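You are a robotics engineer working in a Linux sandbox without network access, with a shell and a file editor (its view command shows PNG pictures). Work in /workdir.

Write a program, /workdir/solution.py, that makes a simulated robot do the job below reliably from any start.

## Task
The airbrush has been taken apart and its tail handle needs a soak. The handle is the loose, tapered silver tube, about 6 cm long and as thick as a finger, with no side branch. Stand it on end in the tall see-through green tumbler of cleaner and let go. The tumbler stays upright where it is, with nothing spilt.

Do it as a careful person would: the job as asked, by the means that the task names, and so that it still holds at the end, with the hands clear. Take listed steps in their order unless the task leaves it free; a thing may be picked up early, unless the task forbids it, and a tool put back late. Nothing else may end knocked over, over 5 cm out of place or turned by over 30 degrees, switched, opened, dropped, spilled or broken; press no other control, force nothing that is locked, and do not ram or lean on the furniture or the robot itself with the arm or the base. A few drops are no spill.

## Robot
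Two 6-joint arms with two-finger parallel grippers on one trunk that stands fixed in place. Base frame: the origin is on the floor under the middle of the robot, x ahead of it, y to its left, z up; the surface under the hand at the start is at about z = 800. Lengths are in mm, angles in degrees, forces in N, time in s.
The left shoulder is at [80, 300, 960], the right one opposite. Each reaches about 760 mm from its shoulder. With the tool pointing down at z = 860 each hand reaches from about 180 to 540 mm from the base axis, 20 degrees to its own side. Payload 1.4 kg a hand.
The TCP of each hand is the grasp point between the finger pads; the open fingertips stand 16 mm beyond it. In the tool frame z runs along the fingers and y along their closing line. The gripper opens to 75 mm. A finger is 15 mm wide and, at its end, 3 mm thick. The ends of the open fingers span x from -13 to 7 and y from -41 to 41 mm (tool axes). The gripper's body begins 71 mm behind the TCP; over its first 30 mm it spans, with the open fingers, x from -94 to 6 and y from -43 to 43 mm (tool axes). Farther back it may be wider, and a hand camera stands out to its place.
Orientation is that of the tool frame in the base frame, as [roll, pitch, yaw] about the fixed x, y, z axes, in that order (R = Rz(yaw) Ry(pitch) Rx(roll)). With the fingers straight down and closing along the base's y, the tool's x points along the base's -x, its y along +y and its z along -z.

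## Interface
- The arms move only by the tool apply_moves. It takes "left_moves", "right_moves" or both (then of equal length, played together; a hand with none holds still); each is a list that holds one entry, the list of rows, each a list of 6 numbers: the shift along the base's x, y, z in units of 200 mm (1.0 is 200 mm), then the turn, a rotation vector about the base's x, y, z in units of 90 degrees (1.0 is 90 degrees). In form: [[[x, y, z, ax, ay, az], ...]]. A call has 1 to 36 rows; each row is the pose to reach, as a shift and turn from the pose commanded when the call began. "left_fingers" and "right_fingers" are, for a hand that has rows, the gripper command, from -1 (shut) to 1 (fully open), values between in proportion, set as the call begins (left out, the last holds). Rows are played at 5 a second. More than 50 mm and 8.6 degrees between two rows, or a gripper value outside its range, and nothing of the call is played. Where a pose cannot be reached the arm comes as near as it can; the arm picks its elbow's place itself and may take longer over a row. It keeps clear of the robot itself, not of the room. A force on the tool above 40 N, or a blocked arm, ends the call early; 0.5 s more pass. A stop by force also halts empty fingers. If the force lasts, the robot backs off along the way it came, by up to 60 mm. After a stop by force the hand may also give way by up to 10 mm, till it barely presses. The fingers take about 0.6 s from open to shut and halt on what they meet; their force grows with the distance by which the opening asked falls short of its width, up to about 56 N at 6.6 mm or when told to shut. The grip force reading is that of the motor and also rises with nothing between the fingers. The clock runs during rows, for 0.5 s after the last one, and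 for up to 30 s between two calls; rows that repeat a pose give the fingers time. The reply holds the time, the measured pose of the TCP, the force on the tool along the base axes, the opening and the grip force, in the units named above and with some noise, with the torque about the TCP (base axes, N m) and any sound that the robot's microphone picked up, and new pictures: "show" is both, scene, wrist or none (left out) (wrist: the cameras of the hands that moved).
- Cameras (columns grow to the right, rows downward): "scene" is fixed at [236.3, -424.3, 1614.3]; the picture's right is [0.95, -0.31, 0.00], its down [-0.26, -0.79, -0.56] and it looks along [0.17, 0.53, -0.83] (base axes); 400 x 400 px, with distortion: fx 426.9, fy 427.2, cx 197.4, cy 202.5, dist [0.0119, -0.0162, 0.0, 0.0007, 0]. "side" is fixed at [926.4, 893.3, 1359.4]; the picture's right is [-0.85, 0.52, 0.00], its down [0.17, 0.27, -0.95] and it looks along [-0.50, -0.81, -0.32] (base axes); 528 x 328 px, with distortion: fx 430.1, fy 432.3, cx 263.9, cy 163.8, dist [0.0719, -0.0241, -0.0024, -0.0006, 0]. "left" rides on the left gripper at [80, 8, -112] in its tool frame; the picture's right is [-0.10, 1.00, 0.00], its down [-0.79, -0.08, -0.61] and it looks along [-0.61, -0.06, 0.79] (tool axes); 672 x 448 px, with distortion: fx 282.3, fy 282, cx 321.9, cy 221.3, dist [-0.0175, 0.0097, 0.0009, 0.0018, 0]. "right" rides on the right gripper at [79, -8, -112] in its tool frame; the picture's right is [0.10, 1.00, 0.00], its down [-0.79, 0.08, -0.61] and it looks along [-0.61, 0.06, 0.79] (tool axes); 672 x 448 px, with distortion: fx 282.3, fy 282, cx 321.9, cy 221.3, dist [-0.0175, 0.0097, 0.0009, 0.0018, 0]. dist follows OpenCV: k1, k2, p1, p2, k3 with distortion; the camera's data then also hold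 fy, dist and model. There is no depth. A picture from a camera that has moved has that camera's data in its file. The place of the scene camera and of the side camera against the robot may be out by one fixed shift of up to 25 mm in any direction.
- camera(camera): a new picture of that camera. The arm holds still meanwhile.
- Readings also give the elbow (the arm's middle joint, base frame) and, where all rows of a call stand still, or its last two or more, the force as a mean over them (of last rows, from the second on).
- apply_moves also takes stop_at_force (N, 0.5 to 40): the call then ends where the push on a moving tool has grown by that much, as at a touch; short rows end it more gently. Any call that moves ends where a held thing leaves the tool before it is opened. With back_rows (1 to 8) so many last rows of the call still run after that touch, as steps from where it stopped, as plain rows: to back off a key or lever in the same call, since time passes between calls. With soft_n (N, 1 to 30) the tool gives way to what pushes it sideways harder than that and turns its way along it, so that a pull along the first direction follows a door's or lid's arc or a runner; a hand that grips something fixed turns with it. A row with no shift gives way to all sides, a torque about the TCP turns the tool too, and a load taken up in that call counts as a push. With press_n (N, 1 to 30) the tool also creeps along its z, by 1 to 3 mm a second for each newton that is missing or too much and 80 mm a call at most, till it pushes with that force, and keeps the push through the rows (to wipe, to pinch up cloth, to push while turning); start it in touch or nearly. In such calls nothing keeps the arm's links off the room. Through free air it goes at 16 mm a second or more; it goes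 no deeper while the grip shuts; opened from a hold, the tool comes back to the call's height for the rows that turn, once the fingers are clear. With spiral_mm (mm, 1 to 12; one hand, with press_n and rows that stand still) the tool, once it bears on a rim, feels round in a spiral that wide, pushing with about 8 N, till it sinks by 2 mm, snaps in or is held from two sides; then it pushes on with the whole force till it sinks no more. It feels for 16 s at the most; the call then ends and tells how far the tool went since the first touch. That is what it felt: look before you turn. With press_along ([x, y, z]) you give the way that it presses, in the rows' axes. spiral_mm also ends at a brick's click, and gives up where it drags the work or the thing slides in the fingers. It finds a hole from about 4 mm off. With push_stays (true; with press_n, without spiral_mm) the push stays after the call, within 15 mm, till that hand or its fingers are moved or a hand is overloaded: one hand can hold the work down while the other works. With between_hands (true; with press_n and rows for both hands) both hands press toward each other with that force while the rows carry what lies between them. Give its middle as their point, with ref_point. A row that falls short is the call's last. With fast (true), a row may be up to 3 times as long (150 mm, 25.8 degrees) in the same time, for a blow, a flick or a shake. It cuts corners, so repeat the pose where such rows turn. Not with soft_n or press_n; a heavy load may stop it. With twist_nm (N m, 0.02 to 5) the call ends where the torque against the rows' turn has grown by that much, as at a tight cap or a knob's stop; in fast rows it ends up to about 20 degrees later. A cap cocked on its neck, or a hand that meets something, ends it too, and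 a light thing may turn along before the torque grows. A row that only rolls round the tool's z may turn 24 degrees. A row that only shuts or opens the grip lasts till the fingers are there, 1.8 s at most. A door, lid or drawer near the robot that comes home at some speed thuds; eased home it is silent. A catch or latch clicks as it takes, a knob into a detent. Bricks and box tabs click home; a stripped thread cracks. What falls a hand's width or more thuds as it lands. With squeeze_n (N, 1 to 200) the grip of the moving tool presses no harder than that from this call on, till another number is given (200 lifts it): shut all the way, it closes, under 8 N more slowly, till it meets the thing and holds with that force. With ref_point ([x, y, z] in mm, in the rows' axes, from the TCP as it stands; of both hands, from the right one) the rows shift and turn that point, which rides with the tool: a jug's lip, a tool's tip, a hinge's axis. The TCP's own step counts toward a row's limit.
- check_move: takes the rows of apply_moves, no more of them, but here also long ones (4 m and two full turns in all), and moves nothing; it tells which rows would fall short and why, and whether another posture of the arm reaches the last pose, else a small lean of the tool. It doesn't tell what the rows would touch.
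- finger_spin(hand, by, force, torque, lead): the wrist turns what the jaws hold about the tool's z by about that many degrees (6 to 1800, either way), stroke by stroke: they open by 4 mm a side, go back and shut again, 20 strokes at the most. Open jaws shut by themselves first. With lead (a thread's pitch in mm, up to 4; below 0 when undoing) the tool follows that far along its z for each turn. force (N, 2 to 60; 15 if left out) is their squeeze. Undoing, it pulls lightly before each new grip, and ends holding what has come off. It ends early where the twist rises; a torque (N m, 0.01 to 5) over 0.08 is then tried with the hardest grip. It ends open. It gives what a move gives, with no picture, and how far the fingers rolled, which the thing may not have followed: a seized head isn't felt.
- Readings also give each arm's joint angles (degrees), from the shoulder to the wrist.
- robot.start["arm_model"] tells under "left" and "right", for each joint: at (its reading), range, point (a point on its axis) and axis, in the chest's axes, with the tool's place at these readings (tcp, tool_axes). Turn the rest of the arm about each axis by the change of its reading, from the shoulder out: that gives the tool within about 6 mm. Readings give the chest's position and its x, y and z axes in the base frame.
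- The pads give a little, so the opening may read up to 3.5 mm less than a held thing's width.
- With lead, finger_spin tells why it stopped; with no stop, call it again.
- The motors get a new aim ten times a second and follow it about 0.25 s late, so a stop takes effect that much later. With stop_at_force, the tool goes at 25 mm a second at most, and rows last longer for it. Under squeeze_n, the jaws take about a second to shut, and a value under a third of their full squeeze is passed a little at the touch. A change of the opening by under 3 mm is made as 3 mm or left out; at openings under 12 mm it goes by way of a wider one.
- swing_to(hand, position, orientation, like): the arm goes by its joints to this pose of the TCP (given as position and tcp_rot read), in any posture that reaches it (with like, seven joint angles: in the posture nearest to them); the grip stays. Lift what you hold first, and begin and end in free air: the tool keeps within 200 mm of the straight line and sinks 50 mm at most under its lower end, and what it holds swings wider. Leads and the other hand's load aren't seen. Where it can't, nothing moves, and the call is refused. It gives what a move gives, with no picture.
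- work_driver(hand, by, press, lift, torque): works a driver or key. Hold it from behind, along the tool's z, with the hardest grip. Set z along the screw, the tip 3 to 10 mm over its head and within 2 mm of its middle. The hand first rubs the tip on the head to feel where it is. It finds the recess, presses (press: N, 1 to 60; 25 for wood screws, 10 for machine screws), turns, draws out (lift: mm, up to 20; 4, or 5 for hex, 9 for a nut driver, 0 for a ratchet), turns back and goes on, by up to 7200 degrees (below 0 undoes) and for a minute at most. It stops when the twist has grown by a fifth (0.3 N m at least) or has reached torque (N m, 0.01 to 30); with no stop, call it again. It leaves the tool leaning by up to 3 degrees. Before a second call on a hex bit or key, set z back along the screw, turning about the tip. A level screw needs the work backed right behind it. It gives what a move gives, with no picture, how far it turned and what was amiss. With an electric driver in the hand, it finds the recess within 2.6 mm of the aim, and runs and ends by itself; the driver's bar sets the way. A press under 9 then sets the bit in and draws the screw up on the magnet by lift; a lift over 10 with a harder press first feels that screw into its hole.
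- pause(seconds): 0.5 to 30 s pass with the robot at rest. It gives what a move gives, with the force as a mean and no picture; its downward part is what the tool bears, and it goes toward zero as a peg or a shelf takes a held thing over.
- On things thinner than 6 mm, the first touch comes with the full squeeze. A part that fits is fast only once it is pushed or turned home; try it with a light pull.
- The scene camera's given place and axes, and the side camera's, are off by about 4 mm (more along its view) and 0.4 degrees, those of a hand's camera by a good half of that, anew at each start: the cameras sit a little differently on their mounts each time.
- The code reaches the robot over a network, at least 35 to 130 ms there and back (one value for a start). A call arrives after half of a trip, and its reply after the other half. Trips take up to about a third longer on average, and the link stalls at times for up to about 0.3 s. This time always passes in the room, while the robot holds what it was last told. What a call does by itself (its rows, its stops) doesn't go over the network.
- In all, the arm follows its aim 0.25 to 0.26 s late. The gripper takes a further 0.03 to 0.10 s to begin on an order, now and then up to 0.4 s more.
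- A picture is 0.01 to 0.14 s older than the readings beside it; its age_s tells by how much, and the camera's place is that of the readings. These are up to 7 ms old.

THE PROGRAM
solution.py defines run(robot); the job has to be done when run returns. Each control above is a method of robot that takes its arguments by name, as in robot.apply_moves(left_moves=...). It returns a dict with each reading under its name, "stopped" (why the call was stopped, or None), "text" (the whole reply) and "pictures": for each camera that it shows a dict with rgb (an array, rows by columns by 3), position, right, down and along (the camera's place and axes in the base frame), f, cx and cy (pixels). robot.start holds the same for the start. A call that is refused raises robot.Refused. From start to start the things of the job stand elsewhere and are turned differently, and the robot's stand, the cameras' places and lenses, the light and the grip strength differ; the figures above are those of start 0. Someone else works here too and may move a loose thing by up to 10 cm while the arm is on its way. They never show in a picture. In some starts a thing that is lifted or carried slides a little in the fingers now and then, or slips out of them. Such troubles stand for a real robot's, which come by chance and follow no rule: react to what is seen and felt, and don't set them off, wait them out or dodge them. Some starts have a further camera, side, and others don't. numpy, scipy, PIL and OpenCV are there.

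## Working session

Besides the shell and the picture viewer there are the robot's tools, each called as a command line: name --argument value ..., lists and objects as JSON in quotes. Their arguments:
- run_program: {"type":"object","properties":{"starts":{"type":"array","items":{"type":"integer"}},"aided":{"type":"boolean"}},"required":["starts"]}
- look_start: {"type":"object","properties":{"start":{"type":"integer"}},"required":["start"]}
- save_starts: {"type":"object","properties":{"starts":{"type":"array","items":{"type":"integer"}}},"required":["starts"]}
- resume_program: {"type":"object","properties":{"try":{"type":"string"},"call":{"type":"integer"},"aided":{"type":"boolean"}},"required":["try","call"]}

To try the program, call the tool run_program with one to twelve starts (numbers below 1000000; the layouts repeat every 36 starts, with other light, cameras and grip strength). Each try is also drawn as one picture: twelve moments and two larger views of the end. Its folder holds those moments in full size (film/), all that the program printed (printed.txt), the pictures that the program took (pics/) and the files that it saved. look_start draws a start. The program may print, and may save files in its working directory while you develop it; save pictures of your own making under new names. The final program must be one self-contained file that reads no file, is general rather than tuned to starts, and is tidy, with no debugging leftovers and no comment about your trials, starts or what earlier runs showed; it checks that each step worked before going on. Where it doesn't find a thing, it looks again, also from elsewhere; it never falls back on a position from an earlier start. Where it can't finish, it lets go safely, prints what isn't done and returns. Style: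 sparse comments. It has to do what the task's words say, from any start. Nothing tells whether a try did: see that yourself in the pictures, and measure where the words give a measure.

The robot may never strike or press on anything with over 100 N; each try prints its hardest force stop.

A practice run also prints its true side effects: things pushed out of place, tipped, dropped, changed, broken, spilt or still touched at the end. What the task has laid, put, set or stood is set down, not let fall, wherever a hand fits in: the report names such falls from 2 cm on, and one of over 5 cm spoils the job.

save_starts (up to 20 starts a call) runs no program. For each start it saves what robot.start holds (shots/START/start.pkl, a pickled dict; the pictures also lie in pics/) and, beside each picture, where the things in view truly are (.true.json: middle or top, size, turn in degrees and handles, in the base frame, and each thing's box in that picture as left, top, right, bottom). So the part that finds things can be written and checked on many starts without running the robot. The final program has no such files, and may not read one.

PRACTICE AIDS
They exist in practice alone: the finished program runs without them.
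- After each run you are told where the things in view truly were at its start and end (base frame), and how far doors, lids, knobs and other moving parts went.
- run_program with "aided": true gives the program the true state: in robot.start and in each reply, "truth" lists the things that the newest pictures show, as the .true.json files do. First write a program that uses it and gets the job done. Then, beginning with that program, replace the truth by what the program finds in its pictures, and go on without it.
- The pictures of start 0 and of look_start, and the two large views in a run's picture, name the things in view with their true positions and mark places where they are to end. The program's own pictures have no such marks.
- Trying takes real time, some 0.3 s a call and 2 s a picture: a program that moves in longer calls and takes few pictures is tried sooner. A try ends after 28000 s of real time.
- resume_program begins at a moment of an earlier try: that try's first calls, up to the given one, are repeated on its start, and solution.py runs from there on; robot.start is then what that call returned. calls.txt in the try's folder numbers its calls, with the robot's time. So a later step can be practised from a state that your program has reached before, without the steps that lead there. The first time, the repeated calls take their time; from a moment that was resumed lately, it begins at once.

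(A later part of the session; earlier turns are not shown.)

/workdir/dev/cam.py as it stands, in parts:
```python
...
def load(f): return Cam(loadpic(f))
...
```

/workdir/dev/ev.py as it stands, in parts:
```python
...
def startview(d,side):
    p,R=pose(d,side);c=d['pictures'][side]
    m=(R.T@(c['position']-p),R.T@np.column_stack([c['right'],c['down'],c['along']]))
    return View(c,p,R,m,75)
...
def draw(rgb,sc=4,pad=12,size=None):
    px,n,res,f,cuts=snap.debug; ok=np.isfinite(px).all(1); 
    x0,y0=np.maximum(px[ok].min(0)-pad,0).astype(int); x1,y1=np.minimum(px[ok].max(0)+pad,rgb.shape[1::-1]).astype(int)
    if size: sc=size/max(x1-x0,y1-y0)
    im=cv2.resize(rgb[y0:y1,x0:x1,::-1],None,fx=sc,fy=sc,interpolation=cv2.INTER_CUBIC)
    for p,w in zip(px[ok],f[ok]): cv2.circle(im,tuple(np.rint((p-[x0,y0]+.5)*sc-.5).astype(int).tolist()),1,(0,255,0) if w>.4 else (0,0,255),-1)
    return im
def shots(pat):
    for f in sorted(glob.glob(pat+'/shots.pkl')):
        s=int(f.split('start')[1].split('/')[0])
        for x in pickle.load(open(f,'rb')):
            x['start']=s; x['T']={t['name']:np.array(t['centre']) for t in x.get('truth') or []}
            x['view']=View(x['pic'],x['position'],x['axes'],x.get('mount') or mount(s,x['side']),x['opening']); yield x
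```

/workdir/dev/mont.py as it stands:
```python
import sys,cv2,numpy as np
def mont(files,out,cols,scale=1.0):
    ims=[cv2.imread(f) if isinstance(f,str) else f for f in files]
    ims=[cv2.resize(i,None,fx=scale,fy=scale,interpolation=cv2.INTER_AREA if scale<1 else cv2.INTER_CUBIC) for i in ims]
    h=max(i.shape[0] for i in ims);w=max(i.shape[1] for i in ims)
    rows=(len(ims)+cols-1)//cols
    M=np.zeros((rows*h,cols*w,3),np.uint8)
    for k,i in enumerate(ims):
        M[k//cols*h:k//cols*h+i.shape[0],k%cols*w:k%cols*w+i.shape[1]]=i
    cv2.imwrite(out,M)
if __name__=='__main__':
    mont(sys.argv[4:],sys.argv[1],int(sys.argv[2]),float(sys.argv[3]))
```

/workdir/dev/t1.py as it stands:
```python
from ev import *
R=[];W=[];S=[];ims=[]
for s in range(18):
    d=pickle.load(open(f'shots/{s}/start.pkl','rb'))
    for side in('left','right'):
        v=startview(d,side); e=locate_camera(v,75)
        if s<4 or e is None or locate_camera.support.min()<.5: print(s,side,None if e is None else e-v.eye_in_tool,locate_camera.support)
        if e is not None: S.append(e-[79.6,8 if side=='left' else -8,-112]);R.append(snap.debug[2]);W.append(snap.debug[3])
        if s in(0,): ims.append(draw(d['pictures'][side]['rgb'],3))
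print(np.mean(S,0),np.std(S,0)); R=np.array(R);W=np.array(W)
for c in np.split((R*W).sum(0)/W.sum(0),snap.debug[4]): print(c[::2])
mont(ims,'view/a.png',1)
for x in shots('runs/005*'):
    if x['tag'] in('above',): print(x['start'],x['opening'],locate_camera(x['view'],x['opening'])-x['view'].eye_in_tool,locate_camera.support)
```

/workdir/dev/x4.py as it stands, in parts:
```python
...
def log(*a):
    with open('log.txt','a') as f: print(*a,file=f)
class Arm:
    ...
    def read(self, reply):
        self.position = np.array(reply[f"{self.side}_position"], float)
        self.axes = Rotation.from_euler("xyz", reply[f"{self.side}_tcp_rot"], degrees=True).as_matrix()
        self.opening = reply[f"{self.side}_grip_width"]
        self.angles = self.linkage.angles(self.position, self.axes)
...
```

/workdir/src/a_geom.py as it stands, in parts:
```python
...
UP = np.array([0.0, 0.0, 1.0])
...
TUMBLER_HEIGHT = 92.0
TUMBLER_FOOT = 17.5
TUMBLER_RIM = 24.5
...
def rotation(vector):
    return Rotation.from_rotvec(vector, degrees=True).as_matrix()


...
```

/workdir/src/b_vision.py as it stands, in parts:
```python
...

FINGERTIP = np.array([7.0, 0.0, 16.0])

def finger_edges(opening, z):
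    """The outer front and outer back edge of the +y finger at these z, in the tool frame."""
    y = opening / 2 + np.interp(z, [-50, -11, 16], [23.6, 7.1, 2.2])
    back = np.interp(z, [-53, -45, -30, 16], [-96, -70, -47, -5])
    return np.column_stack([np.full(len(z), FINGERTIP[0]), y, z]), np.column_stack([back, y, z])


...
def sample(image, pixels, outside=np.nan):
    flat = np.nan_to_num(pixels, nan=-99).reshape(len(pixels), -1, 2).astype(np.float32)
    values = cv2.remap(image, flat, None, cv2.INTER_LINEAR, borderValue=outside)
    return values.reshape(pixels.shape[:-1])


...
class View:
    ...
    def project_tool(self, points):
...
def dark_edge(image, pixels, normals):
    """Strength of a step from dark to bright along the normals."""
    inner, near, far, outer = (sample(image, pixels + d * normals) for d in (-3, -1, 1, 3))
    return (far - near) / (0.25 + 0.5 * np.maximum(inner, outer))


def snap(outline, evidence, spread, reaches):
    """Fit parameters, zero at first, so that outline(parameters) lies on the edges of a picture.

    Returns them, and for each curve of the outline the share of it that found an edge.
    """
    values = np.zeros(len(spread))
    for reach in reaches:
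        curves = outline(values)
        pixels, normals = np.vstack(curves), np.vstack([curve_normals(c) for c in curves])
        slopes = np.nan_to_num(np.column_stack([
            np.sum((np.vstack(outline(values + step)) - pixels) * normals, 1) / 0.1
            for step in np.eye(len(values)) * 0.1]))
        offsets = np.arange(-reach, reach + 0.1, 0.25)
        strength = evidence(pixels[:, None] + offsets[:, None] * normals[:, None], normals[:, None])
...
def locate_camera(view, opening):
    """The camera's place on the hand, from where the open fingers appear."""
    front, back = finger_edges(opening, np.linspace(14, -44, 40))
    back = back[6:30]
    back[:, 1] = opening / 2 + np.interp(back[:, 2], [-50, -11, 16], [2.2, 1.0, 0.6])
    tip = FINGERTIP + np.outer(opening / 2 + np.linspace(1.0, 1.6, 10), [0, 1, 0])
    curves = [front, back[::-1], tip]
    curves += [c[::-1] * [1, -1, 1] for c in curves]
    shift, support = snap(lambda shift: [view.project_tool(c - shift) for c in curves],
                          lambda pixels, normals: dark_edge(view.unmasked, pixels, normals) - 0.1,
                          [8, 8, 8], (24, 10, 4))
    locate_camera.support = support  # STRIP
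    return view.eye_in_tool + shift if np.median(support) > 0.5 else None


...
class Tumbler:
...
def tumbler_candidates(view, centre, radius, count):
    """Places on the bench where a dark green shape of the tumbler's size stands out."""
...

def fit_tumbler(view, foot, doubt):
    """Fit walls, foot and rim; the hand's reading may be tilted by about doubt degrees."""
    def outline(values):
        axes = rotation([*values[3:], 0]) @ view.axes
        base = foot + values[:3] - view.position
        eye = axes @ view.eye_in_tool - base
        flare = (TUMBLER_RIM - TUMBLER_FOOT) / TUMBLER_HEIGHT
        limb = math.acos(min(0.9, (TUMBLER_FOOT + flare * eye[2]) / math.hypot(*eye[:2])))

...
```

View /workdir/view/a.png

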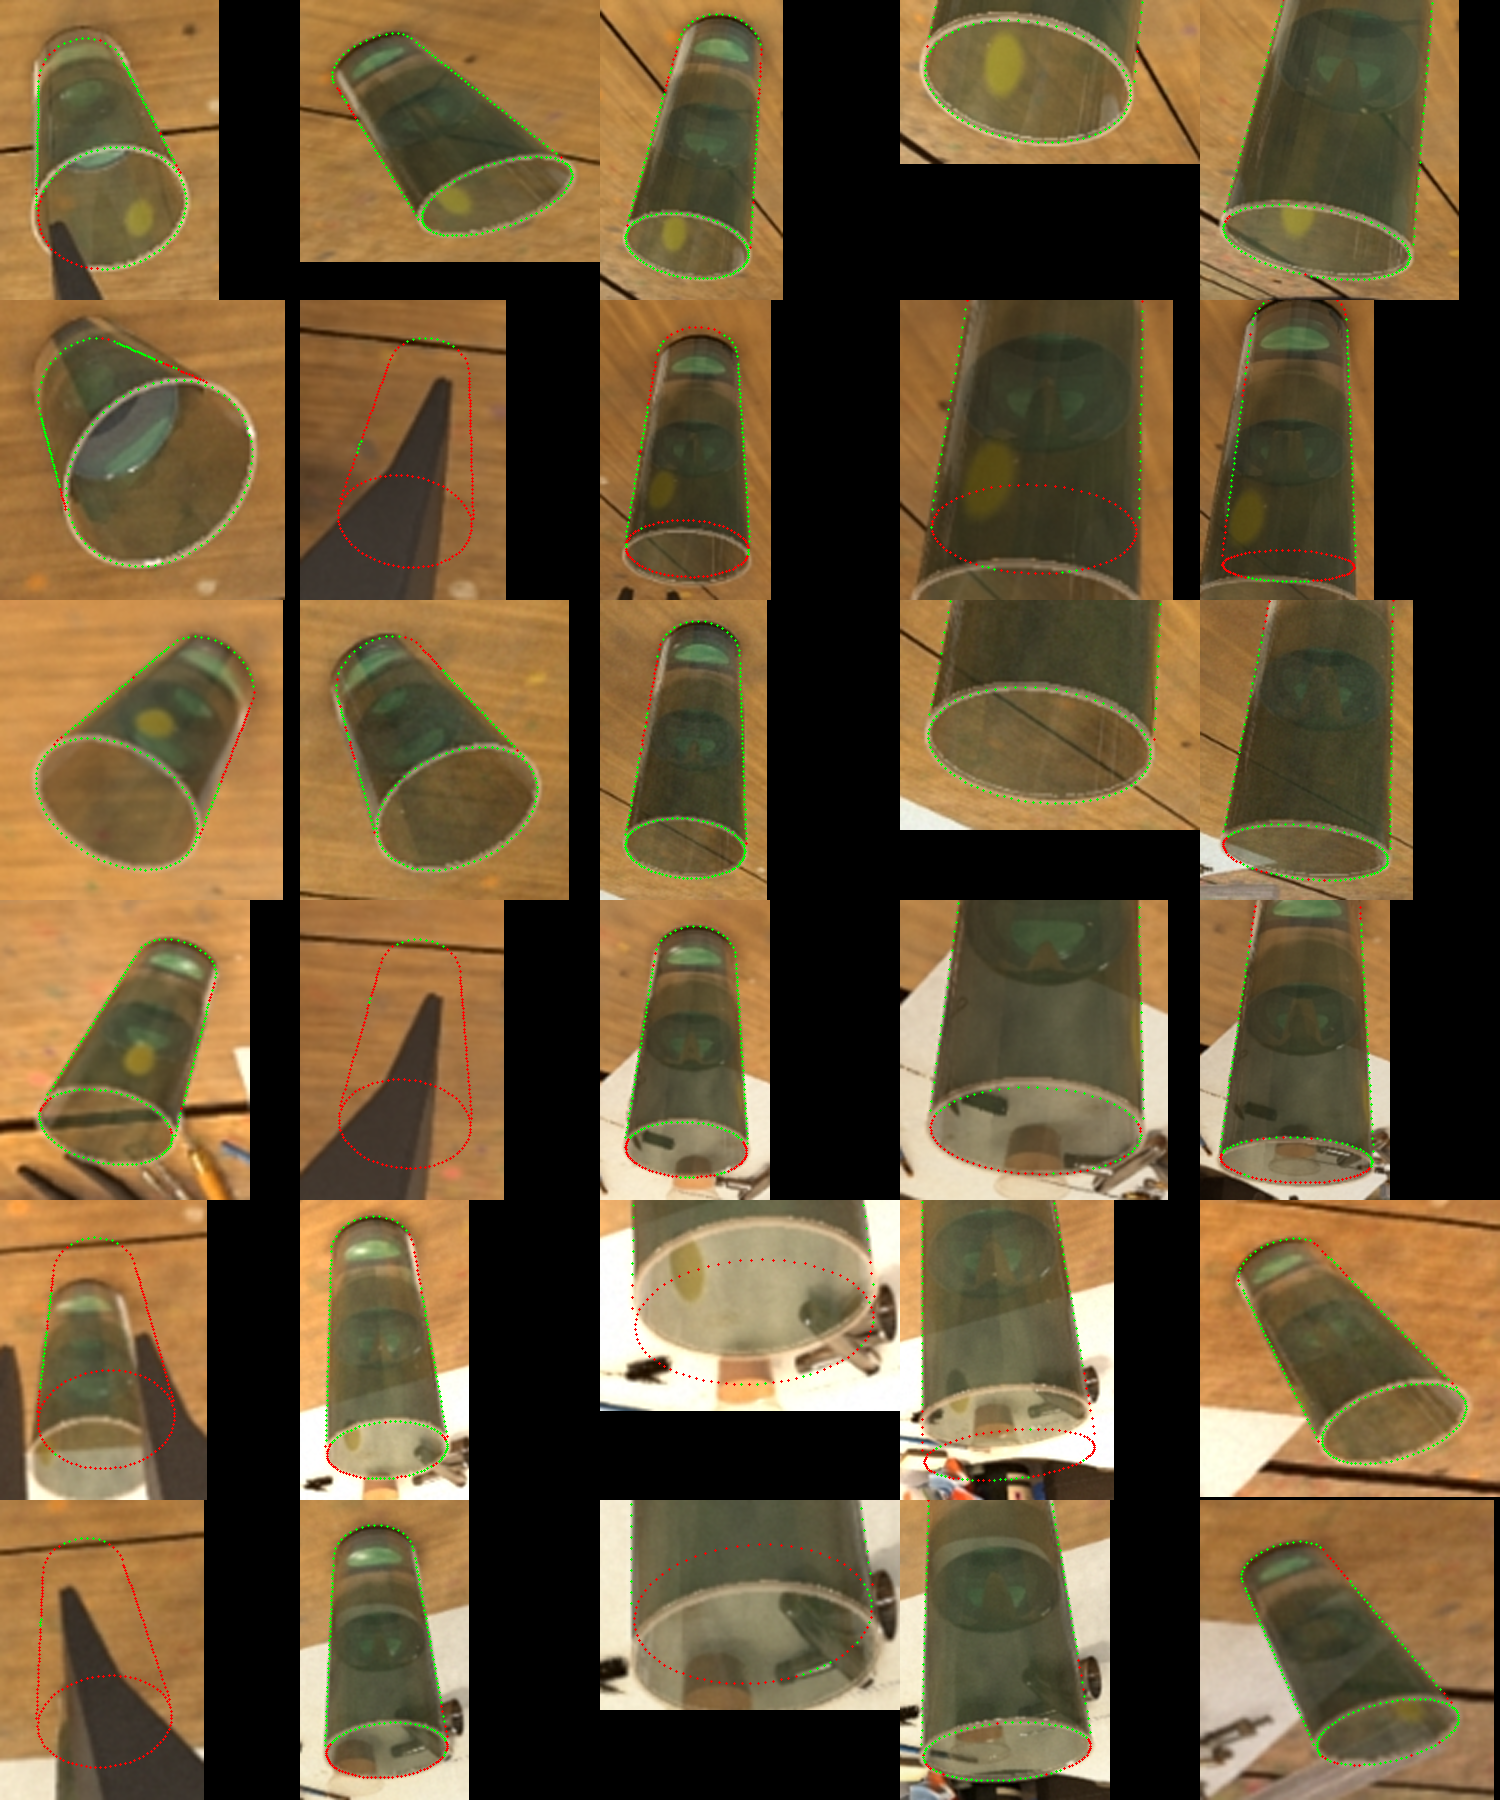

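```bash
cd /workdir; cat > dev/t3.py <<'E'
from ev import *
ims=[]
def crop(rgb,c,sc=7,w=16,h=22):
    px,n,res,f,cuts=snap.debug; x0,y0=int(c[0]-w),int(c[1]-h*.6)
    im=cv2.resize(rgb[y0:y0+2*h,x0:x0+2*w,::-1],None,fx=sc,fy=sc,interpolation=cv2.INTER_CUBIC)
    for p,k in zip(px,f): cv2.circle(im,tuple(np.rint((p-[x0,y0]+.5)*sc-.5).astype(int).tolist()),1,(0,255,0) if k>.4 else (0,0,255),-1)
    return im
for x in shots('runs/005*'):
    if x['tag']=='above' and x['start'] in(2,3,10):
        d=pickle.load(open(f"shots/{x['start']}/start.pkl",'rb'))
        for v,rgb,o in((startview(d,'right'),d['pictures']['right']['rgb'],75),(x['view'],x['pic']['rgb'],x['opening'])):
            v.eye_in_tool=locate_camera(v,o)
            for sg in(-1,1): ims.append(crop(rgb,v.project_tool(FINGERTIP+[0,sg*o/2,0])))
mont(ims,'view/a.png',6)
ims=[]
for x in shots('runs/005*'):
    if x['tag']=='z965' and x['start'] in(3,7,9):
        ims.append(cv2.resize(x['pic']['rgb'][0:150,270:400,::-1][{3:45,7:0,9:15}[x['start']]:][:80],None,fx=3.45,fy=3.45,interpolation=cv2.INTER_NEAREST))
a=cv2.imread('view/a.png'); b=np.hstack(ims)[:,:a.shape[1]]; cv2.imwrite('view/a.png',np.vstack([a,b]))
E
python3 dev/t3.py
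```

```text
(no output)
```

View /workdir/view/a.png

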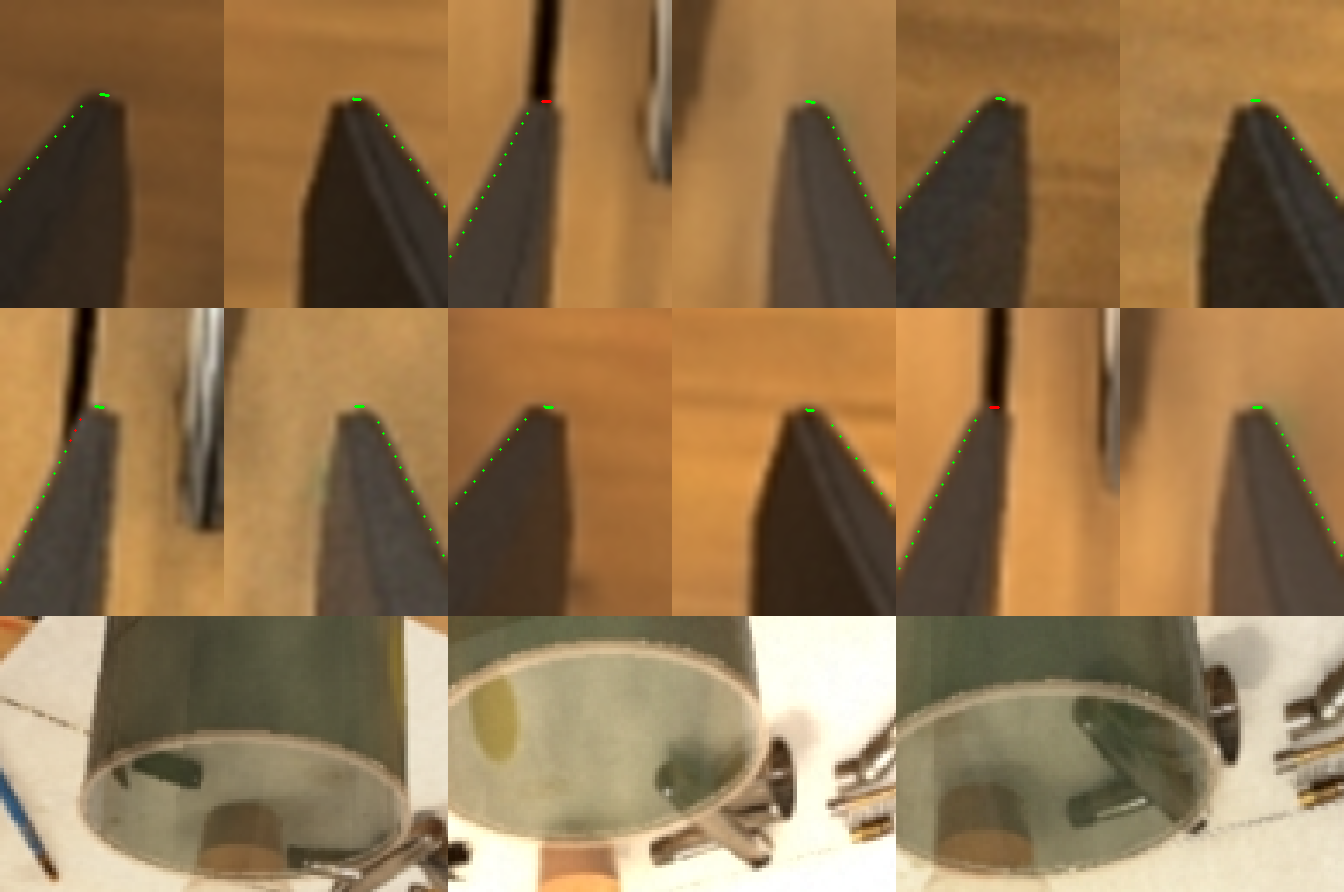

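```bash
cd /workdir; python3 - <<'E'
f='src/b_vision.py';s=open(f).read()
s=s.replace("np.interp(back[:, 2], [-50, -11, 16], [2.2, 1.0, 0.6])","np.linspace(0, 2, len(back))").replace("[23.6, 7.1, 2.2]","[23.3, 7.0, 2.2]")
a=s.index("def fit_tumbler");
s=s[:a]+'''def fit_tumbler(view, foot, doubt, starts):
    """Fit walls, foot and rim; the hand's reading may be tilted by about doubt degrees."""
    def outline(values):
        axes = rotation([*values[3:5], 0]) @ view.axes
        base = foot + values[:3] - view.position
        eye = axes @ view.eye_in_tool - base
        flare = (TUMBLER_RIM - TUMBLER_FOOT) / TUMBLER_HEIGHT
        limb = math.acos(min(0.9, (TUMBLER_FOOT + flare * eye[2]) / math.hypot(*eye[:2])))

        def curve(angle, height, inset=0.0):
            angle, height = np.broadcast_arrays(angle + math.atan2(eye[1], eye[0]), height)
            radius = TUMBLER_FOOT + flare * height - inset
            points = base + np.column_stack([radius * np.cos(angle), radius * np.sin(angle), height])
            return view.project_tool(points @ axes)

        heights = np.linspace(4, TUMBLER_HEIGHT - 4, 40)
        return [curve(-limb, heights), curve(limb, heights[::-1]), curve(np.linspace(limb, -limb, 20), 0.0),
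                curve(np.linspace(0, math.tau, 80, endpoint=False), TUMBLER_HEIGHT - 0.5, RIM_INSET)]

    gap = max(2.0, 1.5 * view.focal[0] / np.linalg.norm(foot + TUMBLER_HEIGHT * UP - view.eye))
    rim_maps = [np.log(view.bright), np.log(view.bright) + view.grey, -2.5 * view.green]

    def evidence(pixels, normals):
        wall, rim = slice(0, 100), slice(100, None)
        inner, outer = (sample(view.green, pixels[wall] + d * normals[wall]) for d in (-1, 1))
        step = dark_edge(view.bright, pixels[wall], normals[wall]) + 0.5 * (inner - outer)
        a, line, b = (np.array([sample(m, pixels[rim] + d * normals[rim]) for m in rim_maps])
                      for d in (-gap, 0, gap))
        return np.vstack([step, np.maximum(line - np.maximum(a, b), 0).sum(0)])

    fits = []
    for start in starts:
        values, support = snap(outline, evidence, [40, 40, 8, doubt, doubt], (10, 5, 3), [*start, 0, 0])
        fits.append(Tumbler(foot + values[:3], np.array([*values[3:], 0]), support @ [0.22, 0.22, 0.1, 0.46]))
        fits[-1].debug = snap.debug, support  # STRIP
    return max(fits, key=lambda t: t.score)


def find_tumbler(view, near=None, radius=420, doubt=4.0):
    centre = view.position if near is None else near
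    fits = [] if near is None else [fit_tumbler(view, near, doubt, np.outer([0, -5, 5, -10, 10], UP))]
    for foot in tumbler_candidates(view, centre, radius, 2):
        ray = foot + 40 * UP - view.eye
        fits.append(fit_tumbler(view, foot, doubt, [a * ray + b * UP for a in (-0.06, 0.06) for b in (-7, 0, 7)]))
    best = max(fits, key=lambda t: t.score, default=None)
    return best if best and best.score > 0.0 else None
'''
s=s.replace("def snap(outline, evidence, spread, reaches):","def snap(outline, evidence, spread, reaches, start):").replace("values = np.zeros(len(spread))","values = np.array(start, float)").replace("(24, 10, 4))","(24, 10, 4), [0, 0, 0])")
s=s.replace("FINGERTIP = ","RIM_INSET = 0.3\nFINGERTIP = ",1)
open(f,'w').write(s)
E
cat > dev/t2.py <<'E'
from ev import *
import b_vision as B
B.TUMBLER_FOOT,B.TUMBLER_RIM,B.RIM_INSET=map(float,sys.argv[1:4])
ims=[];R=[];W=[]
for x in shots('runs/005*'):
    if x['tag'] in('above','near','survey'): continue
    v=x['view'];T=x['T'].get('rinse tumbler')-[0,0,46]; t0=time.time()
    t=find_tumbler(v,T,60); snap.debug,sup=t.debug
    if len(sys.argv)>4: print(x['start'],x['side'][0],x['tag'],t.foot-T,t.lean[:2],sup,'%.2f %.1fs'%(t.score,time.time()-t0))
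    ims.append(draw(x['pic']['rgb'],size=300))
    R.append(snap.debug[2]);W.append(snap.debug[3])
R=np.array(R);W=np.array(W);print(W.sum())
for c in np.split((R*W).sum(0)/W.sum(0),snap.debug[4]): print(c.reshape(-1,5).mean(1))
mont(ims,'view/a.png',6,1)
E
python3 dev/t1.py | tail -13; python3 dev/t2.py 17.5 24.5 .3 v
```

```text
[ 0.4 -0.0  0.6] [ 1.8  1.2  2.4]
[ 0.0  0.1  0.1  0.1  0.2  0.1  0.2  0.2  0.2  0.2  0.1  0.1  0.1  0.1  0.1  0.1  0.2  0.2  0.2  0.2]
[ 0.1  0.2  0.2  0.1  0.2  0.2  0.3  0.3  0.3  0.2  0.3  0.3]
[-0.5 -0.4 -0.4 -0.4 -0.4]
[-0.1 -0.0 -0.1  0.1 -0.0  0.0  0.0  0.0  0.1  0.0  0.1  0.3  0.1  0.1  0.1  0.1  0.1  0.2  0.2  0.2]
[ 0.0  0.2  0.3  0.2  0.2  0.1  0.1  0.1  0.1  0.1  0.0 -0.0]
[-0.2 -0.2 -0.2 -0.3 -0.3]
1 21.8 [-0.5  0.1  0.7] [ 0.8  0.8  0.8  0.8  0.8  0.8]
10 22.4 [-0.5  0.0  0.5] [ 0.8  0.8  0.8  0.8  0.7  0.0]
2 21.7 [-1.9  0.2  2.9] [ 0.8  0.7  0.8  0.8  0.7  0.8]
3 21.9 [-1.5  0.2  2.2] [ 0.8  0.7  0.8  0.8  0.4  0.0]
7 22.2 [-0.6  0.1  0.3] [ 0.8  0.8  0.8  0.8  0.7  0.0]
9 21.6 [-1.8  0.0  2.9] [ 0.8  0.7  0.8  0.8  0.6  0.8]
1 r standoff [ -1.1 -10.0  -0.7] [-3.0 -4.0] [ 0.6  0.6  0.7  0.8] 0.72 0.2s
1 r z965 [-0.4 -7.9 -0.1] [-3.1 -4.6] [ 0.3  0.1  0.0  0.8] 0.48 0.1s
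1 r z925 [-1.4 -6.5 -1.0] [-3.3 -4.3] [ 0.8  0.8  0.0  0.7] 0.70 0.2s
10 r standoff [-10.1  10.4  16.4] [-3.6  2.2] [ 0.8  0.6  0.8  0.8] 0.76 0.2s
10 r z965 [-12.4  11.2  19.1] [-4.2  1.4] [ 0.8  0.8  0.0  0.8] 0.70 0.2s
10 r z925 [-12.0  11.7  17.9] [-4.4  1.6] [ 0.8  0.6  0.7  0.8] 0.77 0.1s
2 r standoff [ 0.1 -3.7 -0.3] [-0.4 -0.3] [ 0.7  0.5  0.7  0.8] 0.70 0.2s
2 r z965 [ 0.6 -0.9  0.3] [-1.4 -1.2] [ 0.6  0.4  0.0  0.8] 0.59 0.1s
2 r z925 [ 1.2 -1.0 -0.4] [-1.5 -0.8] [ 0.8  0.7  0.0  0.6] 0.61 0.2s
3 r standoff [ 0.5  5.7  8.6] [-0.3  2.3] [ 0.8  0.8  0.8  0.3] 0.58 0.2s
3 r z965 [-0.5  4.8 10.1] [ 0.4  2.2] [ 0.8  0.8  0.0  0.5] 0.60 0.2s
3 r z925 [-1.7  4.5  9.5] [-0.1  3.2] [ 0.7  0.7  0.0  0.5] 0.54 0.2s
7 l standoff [ 1.9 -0.2 -7.8] [-0.0 -2.8] [ 0.7  0.8  0.7  0.5] 0.62 0.2s
7 l z965 [ 4.3  2.2 -9.0] [-0.7 -1.9] [ 0.2  0.3  0.0  0.6] 0.37 0.1s
7 l z925 [ 0.6  5.0 -7.3] [ 0.7 -0.4] [ 0.7  0.8  0.0  0.5] 0.54 0.2s
9 l standoff [ 3.0 -1.5  2.0] [-0.1  0.8] [ 0.7  0.8  0.8  0.3] 0.57 0.2s
9 l z965 [ 1.8 -0.8  4.0] [-0.0  0.7] [ 0.2  0.5  0.0  0.4] 0.37 0.1s
9 l z925 [ 1.9 -1.7  3.1] [-0.1  1.1] [ 0.7  0.8  0.0  0.5] 0.57 0.2s
1757.0635599661323
[-0.7 -0.4  0.2  0.2  0.0 -0.1 -0.3 -0.1]Traceback (most recent call last):
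  File "/workdir/dev/t2.py", line 13, in <module>
    for c in np.split((R*W).sum(0)/W.sum(0),snap.debug[4]): print(c.reshape(-1,5).mean(1))
                                                                  ~~~~~~~~~^^^^^^
ValueError: cannot reshape array of size 24 into shape (5)
```

```bash
cd /workdir; sed -i 's/,snap.debug\[4\]): print(c.reshape/,[40,80,100]): print(c.reshape/' dev/t2.py; for a in "17.5 24.5 .3" "18 24.5 .3" "17.5 24.7 .6" "17.2 24.5 .6"; do echo $a; python3 dev/t2.py $a; done; python3 dev/t2.py 17.5 24.5 .4 >/dev/null
```

```text
17.5 24.5 .3
1757.0635599661323
[-0.7 -0.4  0.2  0.2  0.0 -0.1 -0.3 -0.1]
[-0.1 -0.2 -0.2 -0.1  0.1  0.0 -0.2 -0.3]
[ 0.1 -0.1  0.1  0.2]
[ 0.1  0.0 -0.2 -0.6 -0.4  0.0  0.2  0.2  0.1 -0.1 -0.2 -0.2 -0.3 -0.1 -0.1  0.0]
18 24.5 .3
1748.8102578042995
[-0.9 -0.5  0.0 -0.0 -0.1 -0.1 -0.2 -0.1]
[ 0.1 -0.1 -0.2 -0.2 -0.1 -0.1 -0.3 -0.2]
[ 0.1 -0.1  0.2  0.2]
[ 0.2 -0.0 -0.2 -0.6 -0.5  0.1  0.2  0.2  0.1 -0.1 -0.3 -0.3 -0.4 -0.2 -0.1  0.1]
17.5 24.7 .6
1745.3592677680263
[-0.7 -0.4  0.2  0.1 -0.0 -0.2 -0.4 -0.4]
[-0.2 -0.3 -0.2 -0.1  0.1  0.1 -0.2 -0.3]
[ 0.2 -0.1  0.2  0.3]
[ 0.2 -0.0 -0.3 -0.7 -0.5  0.0  0.1  0.1  0.1 -0.1 -0.4 -0.3 -0.5 -0.2 -0.1  0.0]
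17.2 24.5 .6
1746.160414406329
[-0.7 -0.3  0.3  0.2 -0.0 -0.2 -0.4 -0.4]
[-0.3 -0.3 -0.2 -0.1  0.1  0.2 -0.2 -0.3]
[ 0.1 -0.2  0.1  0.3]
[ 0.1 -0.0 -0.3 -0.8 -0.5  0.0  0.2  0.2  0.1 -0.1 -0.4 -0.3 -0.5 -0.2 -0.1  0.0]
```

View /workdir/view/a.png

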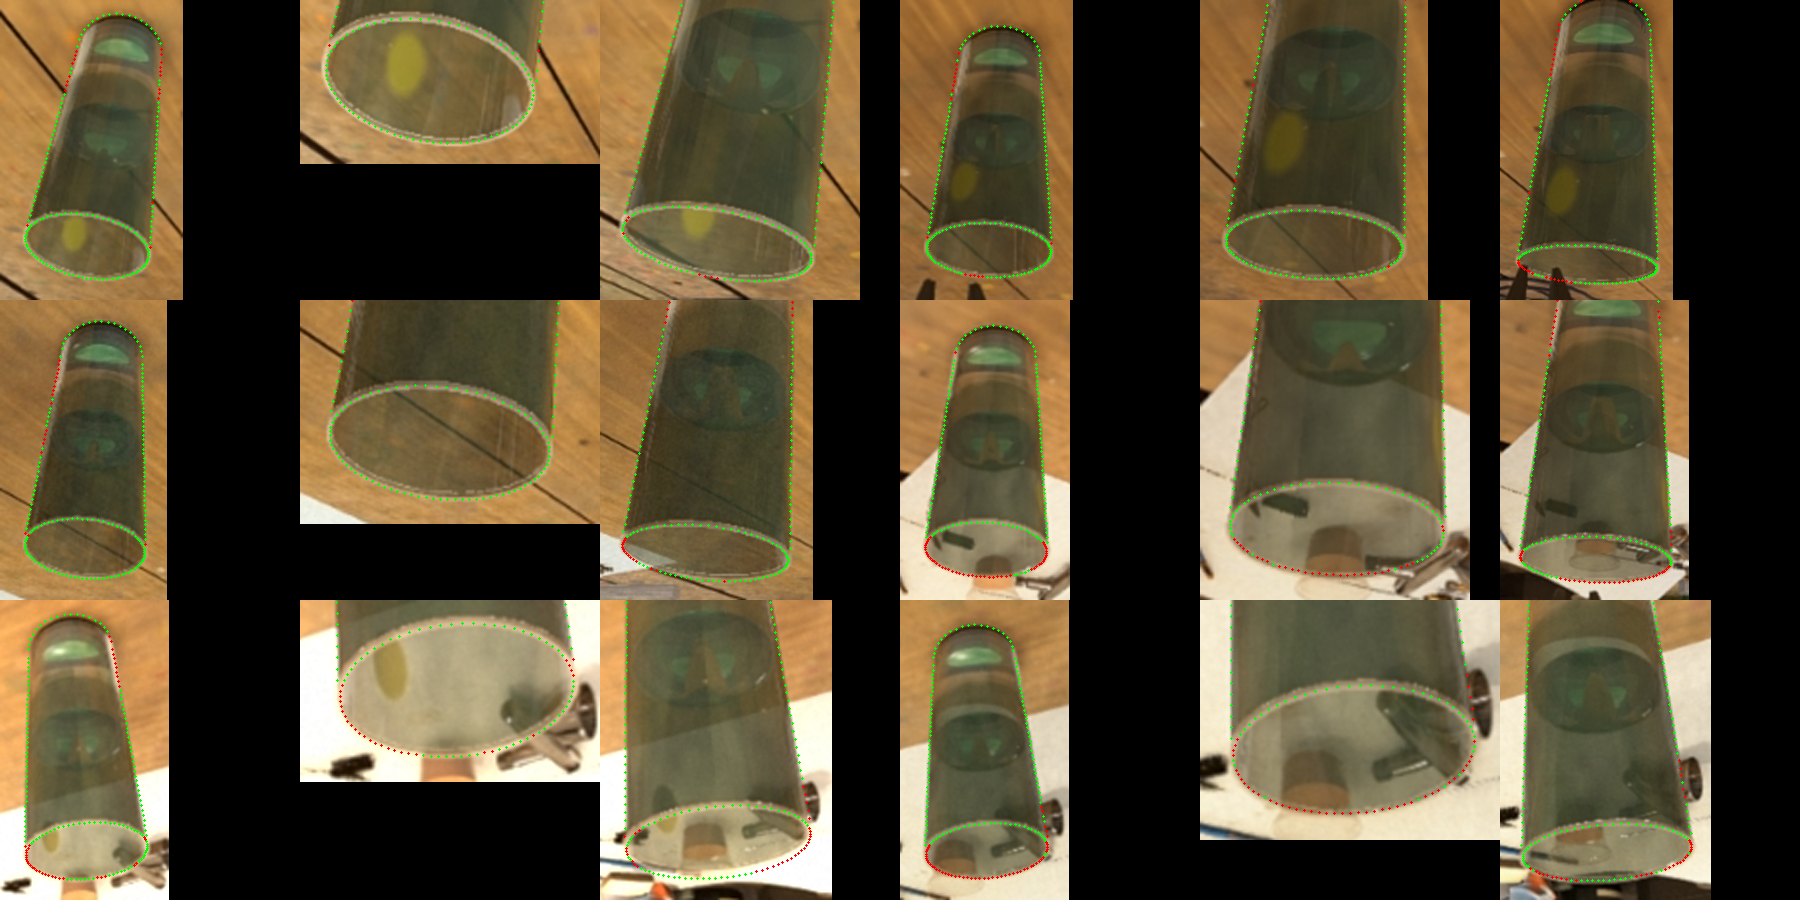

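```bash
cd /workdir; cat > dev/t4.py <<'E'
from ev import *
np.set_printoptions(precision=2)
for x in shots('runs/005*'):
    if x['tag'] not in('z965',) or x['start'] in(2,): continue
    v=x['view'];T=x['T'].get('rinse tumbler')-[0,0,46]
    t=find_tumbler(v,T,60); px,n,res,f,c=t.debug[0]
    for name,idx in(('near',np.r_[100:108,172:180]),('far',np.r_[120:132,148:160])):
        P=px[idx,None]+np.array([-4,-2,-1,0,1,2,4])[:,None]*n[idx,None]
        print(x['start'],name,*[(np.nanmedian(sample(m,P),0)*100).round().astype(int) for m in(np.log(v.bright),v.green,v.grey)])
E
python3 dev/t4.py
```

```text
1 near [-77 -30 -20 -12  -9 -26 -47] [ 24  19  19  19  19  18  15] [ 44  51  53  55  53  45  26]
1 far [ -6   0   5  -1 -12 -22 -37] [  3   9  13  16  17  19  16] [ 11  31  43  47  48  48  36]
10 near [-89 -43 -26 -19 -31 -49 -55] [ 26  20  20  19  17  16  16] [ 42  51  54  54  46  35  30]
10 far [ -2   1   4  -5 -18 -26 -44] [  1   6  11  13  14  16  14] [  5  20  35  41  42  43  32]
3 near [-63 -24  -8  -2  -6 -14 -18] [ 26  20  20  22  23  24  26] [ 52  52  54  57  58  58  58]
3 far [ 34  17   8  -4 -11 -20 -24] [ 26  24  22  21  22  23  25] [ 70  65  59  55  55  56  59]
7 near [-54 -18  -9  -6 -11 -18 -22] [ 24  19  20  21  22  24  26] [ 48  49  52  55  56  57  59]
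7 far [  1   3   3   4  -4 -14 -29] [ 22  24  23  21  20  20  21] [ 59  62  61  58  53  51  50]
9 near [-69 -30 -17 -11 -15 -25 -34] [ 26  19  19  20  21  23  25] [ 52  52  53  56  57  54  52]
9 far [ 23  17   8  -7 -18 -23 -31] [ 23  22  21  20  19  20  21] [ 66  63  59  55  53  53  53]
```

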